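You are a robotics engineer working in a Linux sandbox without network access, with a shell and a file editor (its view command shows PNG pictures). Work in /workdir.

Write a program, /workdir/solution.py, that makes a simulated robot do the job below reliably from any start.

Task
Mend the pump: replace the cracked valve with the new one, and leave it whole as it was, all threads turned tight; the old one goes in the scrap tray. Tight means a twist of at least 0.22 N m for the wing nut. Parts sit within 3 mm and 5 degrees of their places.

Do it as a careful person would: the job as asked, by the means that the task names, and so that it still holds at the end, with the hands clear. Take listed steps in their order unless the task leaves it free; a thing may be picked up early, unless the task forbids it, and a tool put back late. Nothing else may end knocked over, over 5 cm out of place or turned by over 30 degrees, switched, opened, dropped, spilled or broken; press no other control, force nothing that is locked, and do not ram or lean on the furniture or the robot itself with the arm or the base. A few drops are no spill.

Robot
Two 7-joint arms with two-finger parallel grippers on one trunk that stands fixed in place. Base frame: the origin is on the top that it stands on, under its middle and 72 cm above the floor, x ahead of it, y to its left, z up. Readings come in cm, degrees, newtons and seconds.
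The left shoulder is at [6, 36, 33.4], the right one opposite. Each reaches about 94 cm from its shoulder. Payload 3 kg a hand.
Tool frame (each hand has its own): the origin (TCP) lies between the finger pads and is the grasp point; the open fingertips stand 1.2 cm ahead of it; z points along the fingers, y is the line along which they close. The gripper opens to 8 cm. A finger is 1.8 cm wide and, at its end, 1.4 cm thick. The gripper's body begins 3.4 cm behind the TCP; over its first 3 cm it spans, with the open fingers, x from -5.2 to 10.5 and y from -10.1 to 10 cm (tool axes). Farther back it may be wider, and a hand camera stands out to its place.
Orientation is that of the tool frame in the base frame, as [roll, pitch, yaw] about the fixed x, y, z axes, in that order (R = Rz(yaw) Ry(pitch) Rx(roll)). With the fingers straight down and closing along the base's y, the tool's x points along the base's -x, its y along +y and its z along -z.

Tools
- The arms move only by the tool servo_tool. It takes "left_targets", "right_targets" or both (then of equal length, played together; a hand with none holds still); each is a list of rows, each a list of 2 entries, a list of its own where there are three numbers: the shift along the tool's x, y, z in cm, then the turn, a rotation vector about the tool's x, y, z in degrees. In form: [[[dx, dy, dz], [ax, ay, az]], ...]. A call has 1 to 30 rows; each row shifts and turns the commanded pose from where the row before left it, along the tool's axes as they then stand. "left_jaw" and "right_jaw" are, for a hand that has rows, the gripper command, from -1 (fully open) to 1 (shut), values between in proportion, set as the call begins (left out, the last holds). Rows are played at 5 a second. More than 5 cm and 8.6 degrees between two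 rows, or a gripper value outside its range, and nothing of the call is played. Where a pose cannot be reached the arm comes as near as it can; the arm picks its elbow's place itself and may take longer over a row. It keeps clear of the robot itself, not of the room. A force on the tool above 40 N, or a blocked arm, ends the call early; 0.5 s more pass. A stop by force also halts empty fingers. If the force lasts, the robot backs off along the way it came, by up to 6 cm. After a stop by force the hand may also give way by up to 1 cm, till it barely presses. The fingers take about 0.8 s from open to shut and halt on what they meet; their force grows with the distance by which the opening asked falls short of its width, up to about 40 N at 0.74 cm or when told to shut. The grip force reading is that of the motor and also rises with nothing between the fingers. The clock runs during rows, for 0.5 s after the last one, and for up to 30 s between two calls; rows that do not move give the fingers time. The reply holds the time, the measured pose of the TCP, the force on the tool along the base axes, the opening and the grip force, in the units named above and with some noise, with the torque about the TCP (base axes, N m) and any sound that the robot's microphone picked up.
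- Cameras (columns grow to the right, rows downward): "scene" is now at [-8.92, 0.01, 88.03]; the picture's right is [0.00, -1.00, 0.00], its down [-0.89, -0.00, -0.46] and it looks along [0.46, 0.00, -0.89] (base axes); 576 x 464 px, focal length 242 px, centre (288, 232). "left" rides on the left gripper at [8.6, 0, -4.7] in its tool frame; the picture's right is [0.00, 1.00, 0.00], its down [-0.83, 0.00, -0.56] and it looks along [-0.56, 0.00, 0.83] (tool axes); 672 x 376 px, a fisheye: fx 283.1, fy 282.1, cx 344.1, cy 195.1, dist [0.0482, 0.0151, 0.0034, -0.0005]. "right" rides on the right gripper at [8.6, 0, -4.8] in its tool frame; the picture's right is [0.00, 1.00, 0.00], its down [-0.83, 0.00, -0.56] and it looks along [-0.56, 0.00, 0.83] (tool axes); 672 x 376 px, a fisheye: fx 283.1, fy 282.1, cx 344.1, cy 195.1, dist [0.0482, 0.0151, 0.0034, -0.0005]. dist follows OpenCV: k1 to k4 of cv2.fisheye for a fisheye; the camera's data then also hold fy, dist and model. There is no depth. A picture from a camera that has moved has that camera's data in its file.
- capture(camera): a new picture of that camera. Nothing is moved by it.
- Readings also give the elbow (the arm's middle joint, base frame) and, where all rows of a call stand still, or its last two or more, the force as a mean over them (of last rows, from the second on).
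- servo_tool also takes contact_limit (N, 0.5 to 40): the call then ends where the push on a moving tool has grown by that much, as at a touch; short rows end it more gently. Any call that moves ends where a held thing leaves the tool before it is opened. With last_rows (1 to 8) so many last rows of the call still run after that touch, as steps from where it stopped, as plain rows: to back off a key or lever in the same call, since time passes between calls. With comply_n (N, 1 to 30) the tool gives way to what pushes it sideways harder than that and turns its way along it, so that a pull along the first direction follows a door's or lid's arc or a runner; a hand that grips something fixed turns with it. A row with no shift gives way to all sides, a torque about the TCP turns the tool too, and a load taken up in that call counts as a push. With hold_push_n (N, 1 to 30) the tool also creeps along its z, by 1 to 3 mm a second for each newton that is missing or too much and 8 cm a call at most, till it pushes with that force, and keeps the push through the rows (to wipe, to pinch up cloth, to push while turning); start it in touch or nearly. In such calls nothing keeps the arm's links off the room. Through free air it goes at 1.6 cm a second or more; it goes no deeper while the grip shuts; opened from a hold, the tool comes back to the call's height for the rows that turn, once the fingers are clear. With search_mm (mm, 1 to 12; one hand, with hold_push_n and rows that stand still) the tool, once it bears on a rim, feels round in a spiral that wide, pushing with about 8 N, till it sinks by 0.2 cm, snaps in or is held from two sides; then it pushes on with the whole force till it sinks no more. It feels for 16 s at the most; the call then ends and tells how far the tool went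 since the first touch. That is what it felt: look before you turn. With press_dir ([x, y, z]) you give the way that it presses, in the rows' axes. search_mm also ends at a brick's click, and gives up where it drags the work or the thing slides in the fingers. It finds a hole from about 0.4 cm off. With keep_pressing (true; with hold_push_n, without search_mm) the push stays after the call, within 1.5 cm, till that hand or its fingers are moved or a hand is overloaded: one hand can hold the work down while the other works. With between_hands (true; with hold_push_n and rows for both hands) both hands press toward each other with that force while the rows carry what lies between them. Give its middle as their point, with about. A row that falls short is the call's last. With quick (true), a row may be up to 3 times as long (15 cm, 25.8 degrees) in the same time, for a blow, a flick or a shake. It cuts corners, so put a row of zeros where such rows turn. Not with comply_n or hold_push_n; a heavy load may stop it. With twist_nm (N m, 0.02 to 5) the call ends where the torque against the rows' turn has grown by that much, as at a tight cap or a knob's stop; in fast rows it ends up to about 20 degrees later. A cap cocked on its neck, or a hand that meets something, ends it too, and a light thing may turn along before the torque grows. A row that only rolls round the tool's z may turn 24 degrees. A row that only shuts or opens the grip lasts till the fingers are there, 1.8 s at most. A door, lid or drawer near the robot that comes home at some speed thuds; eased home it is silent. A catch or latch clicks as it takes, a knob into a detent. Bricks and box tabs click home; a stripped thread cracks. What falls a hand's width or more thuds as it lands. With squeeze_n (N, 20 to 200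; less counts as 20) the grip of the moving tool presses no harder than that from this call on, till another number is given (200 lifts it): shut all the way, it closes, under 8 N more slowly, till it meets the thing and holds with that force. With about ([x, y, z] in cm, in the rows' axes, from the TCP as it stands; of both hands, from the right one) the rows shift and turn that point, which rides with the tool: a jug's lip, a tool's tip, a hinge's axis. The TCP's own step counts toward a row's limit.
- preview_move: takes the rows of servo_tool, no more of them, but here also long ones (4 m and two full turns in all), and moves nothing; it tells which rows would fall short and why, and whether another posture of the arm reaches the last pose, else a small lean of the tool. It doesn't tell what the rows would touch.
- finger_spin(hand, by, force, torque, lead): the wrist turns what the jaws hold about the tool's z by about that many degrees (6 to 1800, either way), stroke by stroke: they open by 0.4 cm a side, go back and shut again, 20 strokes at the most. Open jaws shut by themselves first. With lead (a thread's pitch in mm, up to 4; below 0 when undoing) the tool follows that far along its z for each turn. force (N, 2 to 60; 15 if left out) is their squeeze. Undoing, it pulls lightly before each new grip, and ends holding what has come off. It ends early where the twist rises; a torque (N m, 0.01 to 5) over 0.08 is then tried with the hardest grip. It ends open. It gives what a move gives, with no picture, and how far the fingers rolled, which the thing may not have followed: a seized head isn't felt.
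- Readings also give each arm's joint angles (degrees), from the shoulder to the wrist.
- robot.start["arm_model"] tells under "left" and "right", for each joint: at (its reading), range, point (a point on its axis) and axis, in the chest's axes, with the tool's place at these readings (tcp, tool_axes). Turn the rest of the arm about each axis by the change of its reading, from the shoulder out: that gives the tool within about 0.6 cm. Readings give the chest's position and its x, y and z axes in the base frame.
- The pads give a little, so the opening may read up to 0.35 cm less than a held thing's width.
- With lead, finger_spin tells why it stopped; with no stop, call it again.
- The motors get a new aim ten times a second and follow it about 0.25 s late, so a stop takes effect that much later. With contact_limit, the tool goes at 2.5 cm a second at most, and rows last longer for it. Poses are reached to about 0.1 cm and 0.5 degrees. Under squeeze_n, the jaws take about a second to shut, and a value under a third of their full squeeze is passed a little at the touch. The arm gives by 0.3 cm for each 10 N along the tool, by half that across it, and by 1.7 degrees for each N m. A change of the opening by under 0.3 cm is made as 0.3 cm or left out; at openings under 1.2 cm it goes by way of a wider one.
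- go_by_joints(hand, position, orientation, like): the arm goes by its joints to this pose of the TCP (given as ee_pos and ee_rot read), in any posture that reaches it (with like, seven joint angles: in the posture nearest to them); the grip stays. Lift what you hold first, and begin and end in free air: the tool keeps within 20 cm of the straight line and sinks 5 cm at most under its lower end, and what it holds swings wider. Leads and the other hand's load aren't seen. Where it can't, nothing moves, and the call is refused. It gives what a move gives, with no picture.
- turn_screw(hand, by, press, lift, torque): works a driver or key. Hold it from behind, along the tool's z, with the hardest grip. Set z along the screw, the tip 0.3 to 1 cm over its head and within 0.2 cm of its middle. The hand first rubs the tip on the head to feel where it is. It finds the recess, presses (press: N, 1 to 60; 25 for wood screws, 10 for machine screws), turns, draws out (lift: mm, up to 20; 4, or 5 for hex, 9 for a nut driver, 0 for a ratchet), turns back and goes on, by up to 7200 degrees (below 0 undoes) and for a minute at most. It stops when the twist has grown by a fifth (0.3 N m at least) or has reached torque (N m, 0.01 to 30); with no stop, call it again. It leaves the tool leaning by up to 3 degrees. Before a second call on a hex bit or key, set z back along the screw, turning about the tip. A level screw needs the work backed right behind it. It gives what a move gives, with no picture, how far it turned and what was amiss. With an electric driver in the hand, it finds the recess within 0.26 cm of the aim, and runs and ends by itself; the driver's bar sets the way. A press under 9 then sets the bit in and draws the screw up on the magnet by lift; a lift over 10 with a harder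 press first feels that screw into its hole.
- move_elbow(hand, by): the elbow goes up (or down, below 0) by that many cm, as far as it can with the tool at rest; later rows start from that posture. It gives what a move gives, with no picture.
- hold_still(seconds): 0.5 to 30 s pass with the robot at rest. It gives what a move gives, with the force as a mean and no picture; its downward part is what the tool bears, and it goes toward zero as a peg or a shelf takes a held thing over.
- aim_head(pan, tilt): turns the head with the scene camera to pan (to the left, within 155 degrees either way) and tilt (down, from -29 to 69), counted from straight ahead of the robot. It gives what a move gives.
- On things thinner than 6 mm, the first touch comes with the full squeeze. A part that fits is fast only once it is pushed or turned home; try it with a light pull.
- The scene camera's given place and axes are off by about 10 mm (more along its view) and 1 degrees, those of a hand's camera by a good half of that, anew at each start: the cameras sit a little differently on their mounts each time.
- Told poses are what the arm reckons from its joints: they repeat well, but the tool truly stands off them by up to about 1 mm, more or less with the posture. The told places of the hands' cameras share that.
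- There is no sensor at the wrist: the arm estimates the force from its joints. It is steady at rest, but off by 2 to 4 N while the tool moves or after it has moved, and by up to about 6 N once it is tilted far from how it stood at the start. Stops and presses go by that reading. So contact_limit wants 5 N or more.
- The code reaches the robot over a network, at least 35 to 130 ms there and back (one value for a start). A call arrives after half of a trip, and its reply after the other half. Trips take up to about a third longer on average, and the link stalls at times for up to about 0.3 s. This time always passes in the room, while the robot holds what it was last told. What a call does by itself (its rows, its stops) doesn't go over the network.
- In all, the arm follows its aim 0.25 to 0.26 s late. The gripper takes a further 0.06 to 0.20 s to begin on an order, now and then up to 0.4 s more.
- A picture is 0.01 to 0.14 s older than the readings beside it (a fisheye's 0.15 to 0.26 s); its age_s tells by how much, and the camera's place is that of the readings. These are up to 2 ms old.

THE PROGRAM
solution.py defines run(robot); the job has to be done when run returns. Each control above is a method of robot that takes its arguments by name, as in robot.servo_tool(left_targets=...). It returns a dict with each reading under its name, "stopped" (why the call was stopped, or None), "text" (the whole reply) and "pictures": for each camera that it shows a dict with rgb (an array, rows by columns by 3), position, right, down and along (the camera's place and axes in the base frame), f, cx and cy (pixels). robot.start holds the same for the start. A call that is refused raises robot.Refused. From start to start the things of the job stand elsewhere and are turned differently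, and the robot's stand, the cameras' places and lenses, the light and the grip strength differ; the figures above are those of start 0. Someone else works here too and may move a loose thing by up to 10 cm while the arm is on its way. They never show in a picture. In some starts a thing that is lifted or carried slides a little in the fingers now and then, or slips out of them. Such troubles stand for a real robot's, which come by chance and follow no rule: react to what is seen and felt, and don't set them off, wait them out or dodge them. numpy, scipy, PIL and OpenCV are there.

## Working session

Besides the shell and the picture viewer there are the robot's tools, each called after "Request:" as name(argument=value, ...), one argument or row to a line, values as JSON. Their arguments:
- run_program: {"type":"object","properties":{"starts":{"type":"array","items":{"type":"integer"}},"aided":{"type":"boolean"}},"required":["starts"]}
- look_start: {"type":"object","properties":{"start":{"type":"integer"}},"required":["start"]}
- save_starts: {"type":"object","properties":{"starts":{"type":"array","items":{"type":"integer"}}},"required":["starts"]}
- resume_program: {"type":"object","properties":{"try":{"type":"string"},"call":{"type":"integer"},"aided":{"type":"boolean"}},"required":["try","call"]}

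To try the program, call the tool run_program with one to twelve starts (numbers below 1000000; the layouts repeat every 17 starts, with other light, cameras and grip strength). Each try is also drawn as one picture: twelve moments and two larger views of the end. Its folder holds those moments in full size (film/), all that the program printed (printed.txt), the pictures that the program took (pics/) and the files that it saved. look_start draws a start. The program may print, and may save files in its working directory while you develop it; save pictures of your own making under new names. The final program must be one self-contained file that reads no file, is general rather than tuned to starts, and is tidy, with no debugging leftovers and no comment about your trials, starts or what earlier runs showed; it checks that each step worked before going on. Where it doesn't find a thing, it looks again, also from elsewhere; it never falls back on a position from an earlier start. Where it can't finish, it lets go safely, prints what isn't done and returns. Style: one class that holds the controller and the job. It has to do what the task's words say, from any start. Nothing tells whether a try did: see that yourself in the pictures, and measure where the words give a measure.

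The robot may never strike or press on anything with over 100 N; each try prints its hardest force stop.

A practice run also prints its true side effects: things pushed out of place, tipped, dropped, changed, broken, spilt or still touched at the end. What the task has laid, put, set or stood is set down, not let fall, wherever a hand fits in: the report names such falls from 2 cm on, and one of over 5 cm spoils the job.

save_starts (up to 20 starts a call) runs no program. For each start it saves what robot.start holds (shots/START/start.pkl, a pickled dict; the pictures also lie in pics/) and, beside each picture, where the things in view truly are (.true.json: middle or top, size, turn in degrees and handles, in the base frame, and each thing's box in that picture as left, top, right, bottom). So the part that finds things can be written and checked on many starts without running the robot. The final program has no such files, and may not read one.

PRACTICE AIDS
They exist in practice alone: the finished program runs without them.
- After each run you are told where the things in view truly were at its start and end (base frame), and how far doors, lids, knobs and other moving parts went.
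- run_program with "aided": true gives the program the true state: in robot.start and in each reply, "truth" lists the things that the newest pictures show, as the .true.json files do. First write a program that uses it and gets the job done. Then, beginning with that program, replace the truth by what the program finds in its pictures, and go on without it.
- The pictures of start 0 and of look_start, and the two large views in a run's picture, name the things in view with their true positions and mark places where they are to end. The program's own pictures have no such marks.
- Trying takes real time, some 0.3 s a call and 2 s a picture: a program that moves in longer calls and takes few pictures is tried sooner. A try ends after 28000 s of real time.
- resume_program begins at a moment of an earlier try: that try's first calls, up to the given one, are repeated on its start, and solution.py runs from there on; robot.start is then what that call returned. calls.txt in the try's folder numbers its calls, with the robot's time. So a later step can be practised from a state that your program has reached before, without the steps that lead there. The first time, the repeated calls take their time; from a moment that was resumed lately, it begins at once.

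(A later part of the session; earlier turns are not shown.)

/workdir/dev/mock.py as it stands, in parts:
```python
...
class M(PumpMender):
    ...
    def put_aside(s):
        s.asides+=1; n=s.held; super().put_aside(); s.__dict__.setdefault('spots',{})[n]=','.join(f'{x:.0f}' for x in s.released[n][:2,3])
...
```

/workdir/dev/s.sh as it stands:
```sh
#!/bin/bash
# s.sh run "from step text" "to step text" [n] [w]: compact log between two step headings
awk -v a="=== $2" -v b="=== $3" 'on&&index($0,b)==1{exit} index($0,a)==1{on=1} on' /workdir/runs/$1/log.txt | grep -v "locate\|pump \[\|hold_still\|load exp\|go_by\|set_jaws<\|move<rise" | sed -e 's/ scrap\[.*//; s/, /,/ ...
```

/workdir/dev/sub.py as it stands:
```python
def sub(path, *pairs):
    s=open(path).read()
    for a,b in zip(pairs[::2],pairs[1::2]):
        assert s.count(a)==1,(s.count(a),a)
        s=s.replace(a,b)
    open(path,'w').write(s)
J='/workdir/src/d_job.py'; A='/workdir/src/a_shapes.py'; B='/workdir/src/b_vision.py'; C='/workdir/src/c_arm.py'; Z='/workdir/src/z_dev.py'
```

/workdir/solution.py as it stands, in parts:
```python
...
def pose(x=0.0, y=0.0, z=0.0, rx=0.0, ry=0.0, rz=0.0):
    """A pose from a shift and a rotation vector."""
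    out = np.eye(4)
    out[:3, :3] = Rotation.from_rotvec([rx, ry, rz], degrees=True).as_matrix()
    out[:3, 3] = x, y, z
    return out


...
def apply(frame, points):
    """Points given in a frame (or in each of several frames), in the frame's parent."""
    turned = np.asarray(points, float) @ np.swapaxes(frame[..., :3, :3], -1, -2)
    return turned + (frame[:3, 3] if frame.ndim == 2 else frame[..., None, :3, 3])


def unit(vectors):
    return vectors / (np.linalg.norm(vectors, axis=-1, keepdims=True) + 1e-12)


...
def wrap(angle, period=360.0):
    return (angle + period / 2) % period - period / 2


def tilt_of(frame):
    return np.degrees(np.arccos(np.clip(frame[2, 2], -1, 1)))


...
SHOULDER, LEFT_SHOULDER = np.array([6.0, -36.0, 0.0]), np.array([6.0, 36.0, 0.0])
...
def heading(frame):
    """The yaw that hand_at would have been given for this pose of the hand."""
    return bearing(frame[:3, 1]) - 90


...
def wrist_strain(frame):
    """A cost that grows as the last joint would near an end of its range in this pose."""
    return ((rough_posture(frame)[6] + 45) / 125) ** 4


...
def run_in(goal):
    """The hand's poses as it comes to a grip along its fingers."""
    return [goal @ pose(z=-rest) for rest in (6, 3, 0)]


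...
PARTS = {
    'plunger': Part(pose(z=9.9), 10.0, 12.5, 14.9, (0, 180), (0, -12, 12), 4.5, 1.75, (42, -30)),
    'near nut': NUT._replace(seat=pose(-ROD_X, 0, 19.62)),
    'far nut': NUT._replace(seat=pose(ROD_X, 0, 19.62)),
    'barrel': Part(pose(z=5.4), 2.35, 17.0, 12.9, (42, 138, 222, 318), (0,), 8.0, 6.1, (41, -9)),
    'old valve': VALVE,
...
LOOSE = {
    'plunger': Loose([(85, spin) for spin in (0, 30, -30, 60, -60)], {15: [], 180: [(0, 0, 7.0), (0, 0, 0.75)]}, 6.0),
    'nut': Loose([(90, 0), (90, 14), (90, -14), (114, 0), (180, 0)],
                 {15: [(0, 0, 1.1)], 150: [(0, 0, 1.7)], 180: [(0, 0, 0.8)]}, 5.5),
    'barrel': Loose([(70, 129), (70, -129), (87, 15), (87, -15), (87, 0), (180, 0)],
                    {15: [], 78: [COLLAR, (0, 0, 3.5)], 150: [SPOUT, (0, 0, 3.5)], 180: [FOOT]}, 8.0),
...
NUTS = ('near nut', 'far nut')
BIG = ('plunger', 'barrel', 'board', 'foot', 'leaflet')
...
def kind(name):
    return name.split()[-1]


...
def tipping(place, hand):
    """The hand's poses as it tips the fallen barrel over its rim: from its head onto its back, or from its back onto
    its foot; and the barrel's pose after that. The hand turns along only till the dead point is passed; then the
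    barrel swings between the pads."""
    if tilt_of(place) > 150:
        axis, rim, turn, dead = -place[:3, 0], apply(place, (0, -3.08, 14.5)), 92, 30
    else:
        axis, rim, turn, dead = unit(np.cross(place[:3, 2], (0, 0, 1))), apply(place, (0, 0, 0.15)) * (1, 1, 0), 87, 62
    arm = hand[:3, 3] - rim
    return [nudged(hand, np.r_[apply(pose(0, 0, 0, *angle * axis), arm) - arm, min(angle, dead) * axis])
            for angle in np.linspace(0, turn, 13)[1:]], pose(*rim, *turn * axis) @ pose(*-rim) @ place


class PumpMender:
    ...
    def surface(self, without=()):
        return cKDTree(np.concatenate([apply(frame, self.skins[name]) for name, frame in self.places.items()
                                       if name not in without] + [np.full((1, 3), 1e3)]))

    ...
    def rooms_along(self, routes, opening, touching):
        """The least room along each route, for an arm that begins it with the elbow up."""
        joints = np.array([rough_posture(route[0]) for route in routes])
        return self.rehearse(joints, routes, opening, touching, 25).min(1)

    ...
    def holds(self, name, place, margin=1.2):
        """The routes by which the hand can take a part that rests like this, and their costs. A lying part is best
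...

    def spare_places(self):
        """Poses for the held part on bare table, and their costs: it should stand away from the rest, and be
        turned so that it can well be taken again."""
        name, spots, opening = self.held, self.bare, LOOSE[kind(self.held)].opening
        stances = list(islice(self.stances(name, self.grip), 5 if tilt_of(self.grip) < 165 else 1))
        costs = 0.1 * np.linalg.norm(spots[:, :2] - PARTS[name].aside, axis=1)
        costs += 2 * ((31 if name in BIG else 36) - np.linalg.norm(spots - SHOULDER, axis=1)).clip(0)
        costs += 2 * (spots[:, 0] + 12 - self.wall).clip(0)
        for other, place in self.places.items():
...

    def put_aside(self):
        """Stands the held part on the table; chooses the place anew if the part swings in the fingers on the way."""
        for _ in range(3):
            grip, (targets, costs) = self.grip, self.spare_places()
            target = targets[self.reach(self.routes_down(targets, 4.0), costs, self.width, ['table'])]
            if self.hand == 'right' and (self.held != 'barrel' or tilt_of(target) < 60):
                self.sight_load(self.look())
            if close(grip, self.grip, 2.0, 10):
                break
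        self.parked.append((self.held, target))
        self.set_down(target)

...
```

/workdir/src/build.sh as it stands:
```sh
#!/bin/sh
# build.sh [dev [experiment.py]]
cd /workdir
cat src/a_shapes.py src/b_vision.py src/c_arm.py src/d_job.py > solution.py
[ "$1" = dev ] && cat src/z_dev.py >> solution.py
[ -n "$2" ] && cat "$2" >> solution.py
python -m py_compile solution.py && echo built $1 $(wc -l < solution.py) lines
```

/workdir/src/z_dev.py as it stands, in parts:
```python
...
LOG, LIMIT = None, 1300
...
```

```bash
cd /workdir && python - <<'E'
exec(open('dev/sub.py').read())
s=open(J).read()
a=s.index('    def spare_places(self):'); b=s.index('    def put_aside(self):')
s=s[:a]+'''    def spare_spots(self, upright):
        """Some spots on bare table for the held part, and their costs: it should be away from the rest."""
        name, spots = self.held, self.bare
        costs = 0.1 * np.linalg.norm(spots[:, :2] - PARTS[name].aside, axis=1)
        costs += 2 * ((31 if name in BIG else 36) - np.linalg.norm(spots - SHOULDER, axis=1)).clip(0)
        costs += 2 * (spots[:, 0] + 12 - self.wall).clip(0)
        for other, place in self.places.items():
            wanted = 8 if other in NUTS and upright else 14
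            wanted = 21 if name == 'plunger' or other in BIG and kind(name) != 'valve' else wanted
            costs += (wanted - np.linalg.norm(spots[:, :2] - place[:2, 3], axis=1)).clip(0)
        for other, place in self.parked:
            costs += 2 * (other == name) * (np.linalg.norm(spots[:, :2] - place[:2, 3], axis=1) < 6)
        best = np.argsort(costs)[np.arange(0, min(len(costs), 500) ** 0.5, 1.25).astype(int) ** 2]
        return spots[best], costs[best]

    def spare_places(self):
        """Poses for the held part on bare table, and their costs: it should be easy to take, or to tip, from there."""
        name, opening = self.held, LOOSE[kind(self.held)].opening
        stances = list(islice(self.stances(name, self.grip), 5 if tilt_of(self.grip) < 165 else 1))
        spots, costs = self.spare_spots(tilt_of(stances[0]) < 60)
        targets, totals, others = [], [], self.surface()
        for stance in stances:
            again = [run_in(self.seat_grips[kind(name)][0])]
            if tilt_of(stance) > 60:
                routes, prices = self.holds(name, stance, margin=0)
                again = [routes[index] for index in np.argsort(prices)[:4] if len(routes[index]) > 3]
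            for yaw in range(0, 360, 20):
                places = np.array([pose(*spot, rz=yaw) for spot in spots])
                swing = abs(wrap(heading(places[0] @ stance @ self.grip) - heading(self.tool)))
                if again:
                    rooms = [self.rooms_along([place @ route for place in places], opening, [name, 'table'])
                             for route in again]
                    trouble = 5 * (1.5 - np.max(rooms, 0)).clip(0, 3) + wrist_strain(places[0] @ again[0][0])
                    if tilt_of(stance) > 60:
                        landings = (places @ np.mean(again[0], 0))[:, :3, 3] * (1, 1, 0)
                        trouble += 4 * (9 - others.query(landings)[0]).clip(0)
                else:  # a leaning hand reaches best from the side, and it did not as the part lay
                    trouble = 8 * abs((places[0] @ stance)[:3, 2] @ unit(spots[0] - SHOULDER)) + 6 * (swing < 40)
                targets += list(places @ stance)
                totals += list(costs + 0.3 * tilt_of(stance) + trouble + 0.005 * swing)
        return targets, totals

'''+s[b:]
open(J,'w').write(s)
sub(J,'''        axis, rim, turn, dead = unit(np.cross(place[:3, 2], (0, 0, 1))), apply(place, (0, 0, 0.15)) * (1, 1, 0), 87, 62
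''','''        axis, rim, turn, dead = unit(np.cross(place[:3, 2], (0, 0, 1))), place[:3, 3] * (1, 1, 0), 87, 62
''' if False else '''        axis, rim, turn, dead = unit(np.cross(place[:3, 2], (0, 0, 1))), apply(place, (0, 0, 0.15)) * (1, 1, 0), 87, 62
''')
E
src/build.sh; awk 'length>120' solution.py; export OMP_NUM_THREADS=1; timeout 575 python dev/mock.py $(seq 0 16) | cut -c1-75
```

```text
built 1599 lines
0 ok 521 worst 0.9 reposes 25 qmax3 22 asides 5 none [] high 28/23/x49,28/1
1 ok 442 worst 0.7 reposes 10 qmax3 23 asides 4 none [] high 28/21/x42,28/2
2 ok 460 worst 0.7 reposes 15 qmax3 25 asides 4 none [] high 28/21/x42,28/2
3 ok 441 worst 0.7 reposes 10 qmax3 24 asides 4 none [] high 28/21/x42,28/2
4 ok 490 worst 0.4 reposes 19 qmax3 24 asides 5 none ['insert'] high 28/17/
5 ok 436 worst 0.5 reposes 8 qmax3 24 asides 4 none [] high 28/21/x42,28/21
6 ok 454 worst 0.7 reposes 14 qmax3 25 asides 4 none [] high 28/21/x42,28/2
7 ok 446 worst 0.4 reposes 11 qmax3 24 asides 4 none [] high 28/21/x42,28/2
8 ok 467 worst 0.7 reposes 15 qmax3 24 asides 5 none ['insert'] high 28/21/
9 ok 457 worst 0.5 reposes 13 qmax3 25 asides 4 none [] high 28/21/x42,28/2
10 ok 476 worst 0.7 reposes 20 qmax3 25 asides 4 none [] high 28/21/x42,28/
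11 ok 456 worst 0.8 reposes 14 qmax3 25 asides 4 none [] high 28/20/x43,28/
12 ok 444 worst 0.8 reposes 8 qmax3 22 asides 4 none [] high 28/22/x43,28/2
13 ok 495 worst 0.7 reposes 19 qmax3 24 asides 5 none [] high 28/22/x43,28/
14 ok 558 worst 0.3 reposes 26 qmax3 25 asides 6 none ['pick', 'pick'] high
15 ok 444 worst 0.9 reposes 10 qmax3 24 asides 4 none [] high 28/22/x43,28/
16 ok 442 worst 0.7 reposes 10 qmax3 25 asides 4 none [] high 28/21/x42,28/
```

```bash
cd /workdir && src/build.sh && cp solution.py dev/final_a.py && grep -n "truth\|open(\|pickle\|import os" solution.py
```

```text
built 1599 lines
```

Request:
run_program(
  starts=[170,171,172,174,177,178,181,182,183,184,185,186],
)

```text
start 170: the program ran to its end; ended at 773 s after 512 calls; force stops 0; side effects: none; picture: runs/042_start170/film.png
truly, at the start (base frame, cm): new valve middle [11.8, -11.1, 1.1], turned -87.0 degrees; pump barrel middle [13.9, 10.0, 12.6], turned -90.0 degrees; pump plunger middle [17.0, 10.0, 17.9], turned -90.0 degrees; wing nut middle [17.0, 16.4, 20.1], turned -90.0 degrees; wing nut middle [17.0, 3.6, 20.1], turned -90.0 degrees; scrap top [21.5, -23.0, 0.4], turned -92.0 degrees; leaflet middle [47.8, 32.5, 13.3], turned -83.0 degrees
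truly, at the end (base frame, cm): pump barrel middle [13.9, 10.0, 12.7], turned -91.0 degrees; pump plunger middle [17.0, 9.9, 18.0], turned -93.0 degrees; wing nut middle [17.0, 16.4, 20.1], turned 69.0 degrees; wing nut middle [17.0, 3.6, 20.1], turned 90.0 degrees; cracked valve middle [21.5, -23.3, 1.5], turned 153.0 degrees; scrap top [21.5, -23.0, 0.4], turned -92.0 degrees
Trying to scrap the old valve: the tray is never where it was seen
The pump is mended.

start 171: the program ran to its end; ended at 630 s after 435 calls; force stops 0; side effects: none; picture: runs/042_start171/film.png
truly, at the start (base frame, cm): new valve middle [17.4, -2.5, 1.1], turned 149.0 degrees; pump barrel middle [8.9, 15.0, 12.6], turned -90.0 degrees; pump plunger middle [12.0, 15.0, 17.9], turned -90.0 degrees; wing nut middle [12.0, 21.4, 20.1], turned -90.0 degrees; wing nut middle [12.0, 8.6, 20.1], turned -90.0 degrees; scrap top [4.0, -21.0, 0.4], turned 0.0 degrees; leaflet middle [35.8, 34.5, 13.3], turned -77.0 degrees
truly, at the end (base frame, cm): new valve middle [12.0, 15.0, 6.1], turned -91.0 degrees; pump barrel middle [8.9, 15.0, 12.7], turned -90.0 degrees; pump plunger middle [12.0, 14.9, 18.0], turned -90.0 degrees; wing nut middle [12.0, 21.4, 20.1], turned 133.0 degrees; wing nut middle [12.0, 8.6, 20.1], turned 78.0 degrees; cracked valve middle [1.6, -19.3, 1.5], turned -86.0 degrees; scrap top [4.0, -21.0, 0.4], turned 0.0 degrees
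The pump is mended.

start 172: the program ran to its end; ended at 1170 s after 646 calls; force stops 0; side effects: none; picture: runs/042_start172/film.png
truly, at the start (base frame, cm): new valve middle [19.5, -6.9, 1.1], turned -126.0 degrees; pump barrel middle [8.9, 15.0, 12.6], turned -90.0 degrees; pump plunger middle [12.0, 15.0, 17.9], turned -90.0 degrees; wing nut middle [12.0, 21.4, 20.1], turned -90.0 degrees; wing nut middle [12.0, 8.6, 20.1], turned -90.0 degrees; scrap top [4.0, -21.0, 0.4], turned 0.0 degrees; leaflet middle [31.5, 41.5, 13.3], turned -75.0 degrees
truly, at the end (base frame, cm): new valve middle [11.9, 15.1, 6.1], turned -90.0 degrees; pump barrel middle [8.9, 15.0, 12.7], turned -90.0 degrees; pump plunger middle [41.6, -24.5, 2.8], turned -1.0 degrees; wing nut middle [12.0, 21.4, 20.1], turned 136.0 degrees; wing nut middle [12.0, 8.6, 20.1], turned -160.0 degrees; cracked valve middle [3.9, -20.3, 1.5], turned -145.0 degrees; scrap top [4.0, -21.0, 0.4], turned 0.0 degrees
Trying to take out the plunger: the plunger slipped out of the fingers
Trying to put in the plunger: the plunger slipped out of the fingers
Trying to put in the plunger: the plunger slipped out of the fingers
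Trying to put in the plunger: the plunger slipped out of the fingers
Trying to put in the plunger: the plunger slipped out of the fingers
Trying to put in the plunger: the hand cannot get at the plunger
Not done: put in the plunger, clear the hand

start 174: the program ran to its end; ended at 647 s after 426 calls; force stops 0; side effects: none; picture: runs/042_start174/film.png
truly, at the start (base frame, cm): new valve middle [21.8, -8.5, 1.1], turned -160.0 degrees; pump barrel middle [8.9, 5.0, 12.6], turned -90.0 degrees; pump plunger middle [12.0, 5.0, 17.9], turned -90.0 degrees; wing nut middle [12.0, 11.4, 20.1], turned -90.0 degrees; wing nut middle [12.0, -1.4, 20.1], turned -90.0 degrees; scrap top [20.4, -24.4, 0.4], turned -115.0 degrees; leaflet middle [36.3, 35.5, 13.3], turned -77.0 degrees
truly, at the end (base frame, cm): new valve middle [12.0, 4.9, 6.1], turned -91.0 degrees; pump barrel middle [9.0, 4.9, 12.7], turned -90.0 degrees; pump plunger middle [12.0, 4.9, 18.0], turned -90.0 degrees; wing nut middle [12.0, 11.4, 20.1], turned 75.0 degrees; wing nut middle [12.0, -1.4, 20.1], turned -125.0 degrees; cracked valve middle [20.6, -24.1, 1.5], turned 97.0 degrees; scrap top [20.4, -24.4, 0.4], turned -115.0 degrees
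The pump is mended.

start 177: the program ran to its end; ended at 669 s after 464 calls; force stops 0; side effects: none; picture: runs/042_start177/film.png
truly, at the start (base frame, cm): new valve middle [23.5, 7.5, 1.1], turned 129.0 degrees; pump barrel middle [8.9, 15.0, 12.6], turned -90.0 degrees; pump plunger middle [12.0, 15.0, 17.9], turned -90.0 degrees; wing nut middle [12.0, 21.4, 20.1], turned -90.0 degrees; wing nut middle [12.0, 8.6, 20.1], turned -90.0 degrees; scrap top [18.8, -12.4, 0.4], turned -47.0 degrees; leaflet middle [31.0, 51.7, 13.3], turned -89.0 degrees
truly, at the end (base frame, cm): new valve middle [12.0, 15.0, 6.1], turned -91.0 degrees; pump barrel middle [9.0, 14.9, 12.7], turned -90.0 degrees; pump plunger middle [12.2, 14.9, 18.0], turned -90.0 degrees; wing nut middle [12.0, 21.4, 20.1], turned 121.0 degrees; wing nut middle [12.0, 8.6, 20.1], turned 97.0 degrees; cracked valve middle [19.0, -12.1, 1.5], turned -132.0 degrees; scrap top [18.8, -12.4, 0.4], turned -47.0 degrees
The pump is mended.

start 178: the program ran to its end; ended at 336 s after 236 calls; force stops 6, the hardest at 45 N; side effects: none; picture: runs/042_start178/film.png
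truly, at the start (base frame, cm): new valve middle [17.4, -10.6, 1.1], turned -123.0 degrees; pump barrel middle [8.9, 15.0, 12.6], turned -90.0 degrees; pump plunger middle [12.0, 15.0, 17.9], turned -90.0 degrees; wing nut middle [12.0, 21.4, 20.1], turned -90.0 degrees; wing nut middle [12.0, 8.6, 20.1], turned -90.0 degrees; scrap top [4.0, -21.0, 0.4], turned 0.0 degrees; leaflet middle [36.1, 48.4, 13.3], turned -93.0 degrees
truly, at the end (base frame, cm): new valve middle [17.4, -10.6, 1.1], turned -123.0 degrees; pump barrel middle [8.9, 15.0, 12.6], turned -90.0 degrees; wing nut middle [12.0, 21.4, 20.8], turned 98.0 degrees; cracked valve middle [12.0, 15.0, 6.1], turned -90.0 degrees; scrap top [4.0, -21.0, 0.4], turned 0.0 degrees; leaflet middle [36.1, 48.4, 13.3], turned -93.0 degrees
Trying to take out the far nut: the far nut slipped out of the fingers
Trying to take out the far nut: the far nut slipped out of the fingers
Trying to take out the far nut: the far nut does not come loose
Trying to take out the far nut: the far nut does not come loose
Trying to take out the far nut: the far nut does not come loose
Not done: take out the far nut, take out the barrel, scrap the old valve, put in the new valve, put in the barrel, put in the far nut, run the far nut down, put in the near nut, run the near nut down, tighten the near nut, tighten the far nut, tighten the near nut, put in the plunger, clear the hand

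start 181: the program ran to its end; ended at 736 s after 510 calls; force stops 0; side effects: none; picture: runs/042_start181/film.png
truly, at the start (base frame, cm): new valve middle [17.6, -2.7, 1.1], turned -81.0 degrees; pump barrel middle [13.9, 15.0, 12.6], turned -90.0 degrees; pump plunger middle [17.0, 15.0, 17.9], turned -90.0 degrees; wing nut middle [17.0, 21.4, 20.1], turned -90.0 degrees; wing nut middle [17.0, 8.6, 20.1], turned -90.0 degrees; scrap top [9.0, -21.0, 0.4], turned 0.0 degrees; leaflet middle [36.2, 50.6, 13.3], turned -75.0 degrees
truly, at the end (base frame, cm): new valve middle [17.0, 15.0, 6.1], turned -90.0 degrees; pump barrel middle [13.9, 14.9, 12.7], turned -91.0 degrees; pump plunger middle [17.0, 14.9, 17.9], turned -90.0 degrees; wing nut middle [17.0, 21.4, 20.1], turned 129.0 degrees; wing nut middle [17.0, 8.6, 20.1], turned -118.0 degrees; cracked valve middle [9.2, -21.3, 1.5], turned -109.0 degrees; scrap top [9.0, -21.0, 0.4], turned 0.0 degrees
Trying to take out the far nut: the far nut slipped out of the fingers
Trying to take out the far nut: the far nut slipped out of the fingers
Trying to put in the new valve: the new valve slipped out of the fingers
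The pump is mended.

start 182: the program ran to its end; ended at 734 s after 503 calls; force stops 0; side effects: none; picture: runs/042_start182/film.png
truly, at the start (base frame, cm): new valve middle [30.5, 11.8, 1.1], turned 18.0 degrees; pump barrel middle [13.9, 20.0, 12.6], turned -90.0 degrees; pump plunger middle [17.0, 20.0, 17.9], turned -90.0 degrees; wing nut middle [17.0, 26.4, 20.1], turned -90.0 degrees; wing nut middle [17.0, 13.6, 20.1], turned -90.0 degrees; scrap top [9.0, -16.0, 0.4], turned 0.0 degrees; leaflet middle [42.8, 40.4, 13.3], turned -76.0 degrees
truly, at the end (base frame, cm): new valve middle [17.0, 20.0, 6.1], turned -91.0 degrees; pump barrel middle [13.9, 20.0, 12.7], turned -91.0 degrees; pump plunger middle [17.0, 19.9, 18.0], turned -89.0 degrees; wing nut middle [17.0, 26.4, 20.1], turned 152.0 degrees; wing nut middle [17.0, 13.6, 20.1], turned -121.0 degrees; cracked valve middle [8.3, -15.0, 1.5], turned -153.0 degrees; scrap top [9.0, -16.0, 0.4], turned 0.0 degrees
Trying to put in the new valve: the fingers missed the new valve
The pump is mended.

start 183: the program ran to its end; ended at 670 s after 462 calls; force stops 0; side effects: none; picture: runs/042_start183/film.png
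truly, at the start (base frame, cm): new valve middle [9.6, 2.0, 1.1], turned -163.0 degrees; pump barrel middle [13.9, 20.0, 12.6], turned -90.0 degrees; pump plunger middle [17.0, 20.0, 17.9], turned -90.0 degrees; wing nut middle [17.0, 26.4, 20.1], turned -90.0 degrees; wing nut middle [17.0, 13.6, 20.1], turned -90.0 degrees; scrap top [9.0, -16.0, 0.4], turned 0.0 degrees; leaflet middle [49.5, 39.9, 13.3], turned -93.0 degrees
truly, at the end (base frame, cm): pump barrel middle [14.0, 20.0, 12.7], turned -90.0 degrees; pump plunger middle [17.1, 20.0, 18.0], turned -90.0 degrees; wing nut middle [17.0, 26.4, 20.1], turned 160.0 degrees; wing nut middle [17.0, 13.6, 20.1], turned -102.0 degrees; cracked valve middle [8.9, -15.7, 1.5], turned -142.0 degrees; scrap top [9.0, -16.0, 0.4], turned 0.0 degrees
The pump is mended.

start 184: the program ran to its end; ended at 845 s after 557 calls; force stops 0; side effects: none; picture: runs/042_start184/film.png
truly, at the start (base frame, cm): new valve middle [0.3, 22.4, 1.1], turned -159.0 degrees; pump barrel middle [8.9, 15.0, 12.6], turned -90.0 degrees; pump plunger middle [12.0, 15.0, 17.9], turned -90.0 degrees; wing nut middle [12.0, 21.4, 20.1], turned -90.0 degrees; wing nut middle [12.0, 8.6, 20.1], turned -90.0 degrees; scrap top [17.1, -4.4, 0.4], turned -5.0 degrees; leaflet middle [33.8, 37.0, 13.3], turned -74.0 degrees
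truly, at the end (base frame, cm): pump barrel middle [8.8, 15.0, 12.7], turned -90.0 degrees; pump plunger middle [11.9, 15.0, 18.0], turned -91.0 degrees; wing nut middle [12.0, 21.4, 20.1], turned 114.0 degrees; wing nut middle [12.0, 8.6, 20.1], turned 86.0 degrees; cracked valve middle [17.2, -4.0, 1.5], turned -112.0 degrees; scrap top [17.1, -4.4, 0.4], turned -5.0 degrees
Trying to put in the new valve: the new valve slipped out of the fingers
The pump is mended.

start 185: the program ran to its end; ended at 675 s after 475 calls; force stops 0; side effects: none; picture: runs/042_start185/film.png
truly, at the start (base frame, cm): new valve middle [20.2, -2.4, 1.1], turned -176.0 degrees; pump barrel middle [13.9, 20.0, 12.6], turned -90.0 degrees; pump plunger middle [17.0, 20.0, 17.9], turned -90.0 degrees; wing nut middle [17.0, 26.4, 20.1], turned -90.0 degrees; wing nut middle [17.0, 13.6, 20.1], turned -90.0 degrees; scrap top [9.0, -16.0, 0.4], turned 0.0 degrees; leaflet middle [43.9, 37.1, 13.3], turned -71.0 degrees
truly, at the end (base frame, cm): new valve middle [17.0, 20.0, 6.1], turned -91.0 degrees; pump barrel middle [13.9, 20.0, 12.7], turned -90.0 degrees; pump plunger middle [17.0, 20.0, 17.9], turned -90.0 degrees; wing nut middle [17.0, 26.4, 20.1], turned 154.0 degrees; wing nut middle [17.0, 13.6, 20.1], turned 54.0 degrees; cracked valve middle [8.7, -16.2, 1.5], turned -136.0 degrees; scrap top [9.0, -16.0, 0.4], turned 0.0 degrees
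The pump is mended.

start 186: the program ran to its end; ended at 735 s after 490 calls; force stops 0; side effects: none; picture: runs/042_start186/film.png
truly, at the start (base frame, cm): new valve middle [16.7, -3.5, 1.1], turned -153.0 degrees; pump barrel middle [8.9, 15.0, 12.6], turned -90.0 degrees; pump plunger middle [12.0, 15.0, 17.9], turned -90.0 degrees; wing nut middle [12.0, 21.4, 20.1], turned -90.0 degrees; wing nut middle [12.0, 8.6, 20.1], turned -90.0 degrees; scrap top [4.0, -21.0, 0.4], turned 0.0 degrees; leaflet middle [32.0, 42.5, 13.3], turned -89.0 degrees
truly, at the end (base frame, cm): new valve middle [12.0, 15.1, 6.1], turned -91.0 degrees; pump barrel middle [8.9, 14.9, 12.7], turned -90.0 degrees; pump plunger middle [12.0, 14.9, 17.9], turned -91.0 degrees; wing nut middle [12.0, 21.4, 20.1], turned 134.0 degrees; wing nut middle [12.0, 8.6, 20.1], turned 54.0 degrees; cracked valve middle [1.9, -19.2, 1.5], turned -148.0 degrees; scrap top [4.0, -21.0, 0.4], turned 0.0 degrees
Trying to put in the barrel: the barrel slipped out of the fingers
Trying to put in the barrel: the barrel slipped out of the fingers
The pump is mended.
```

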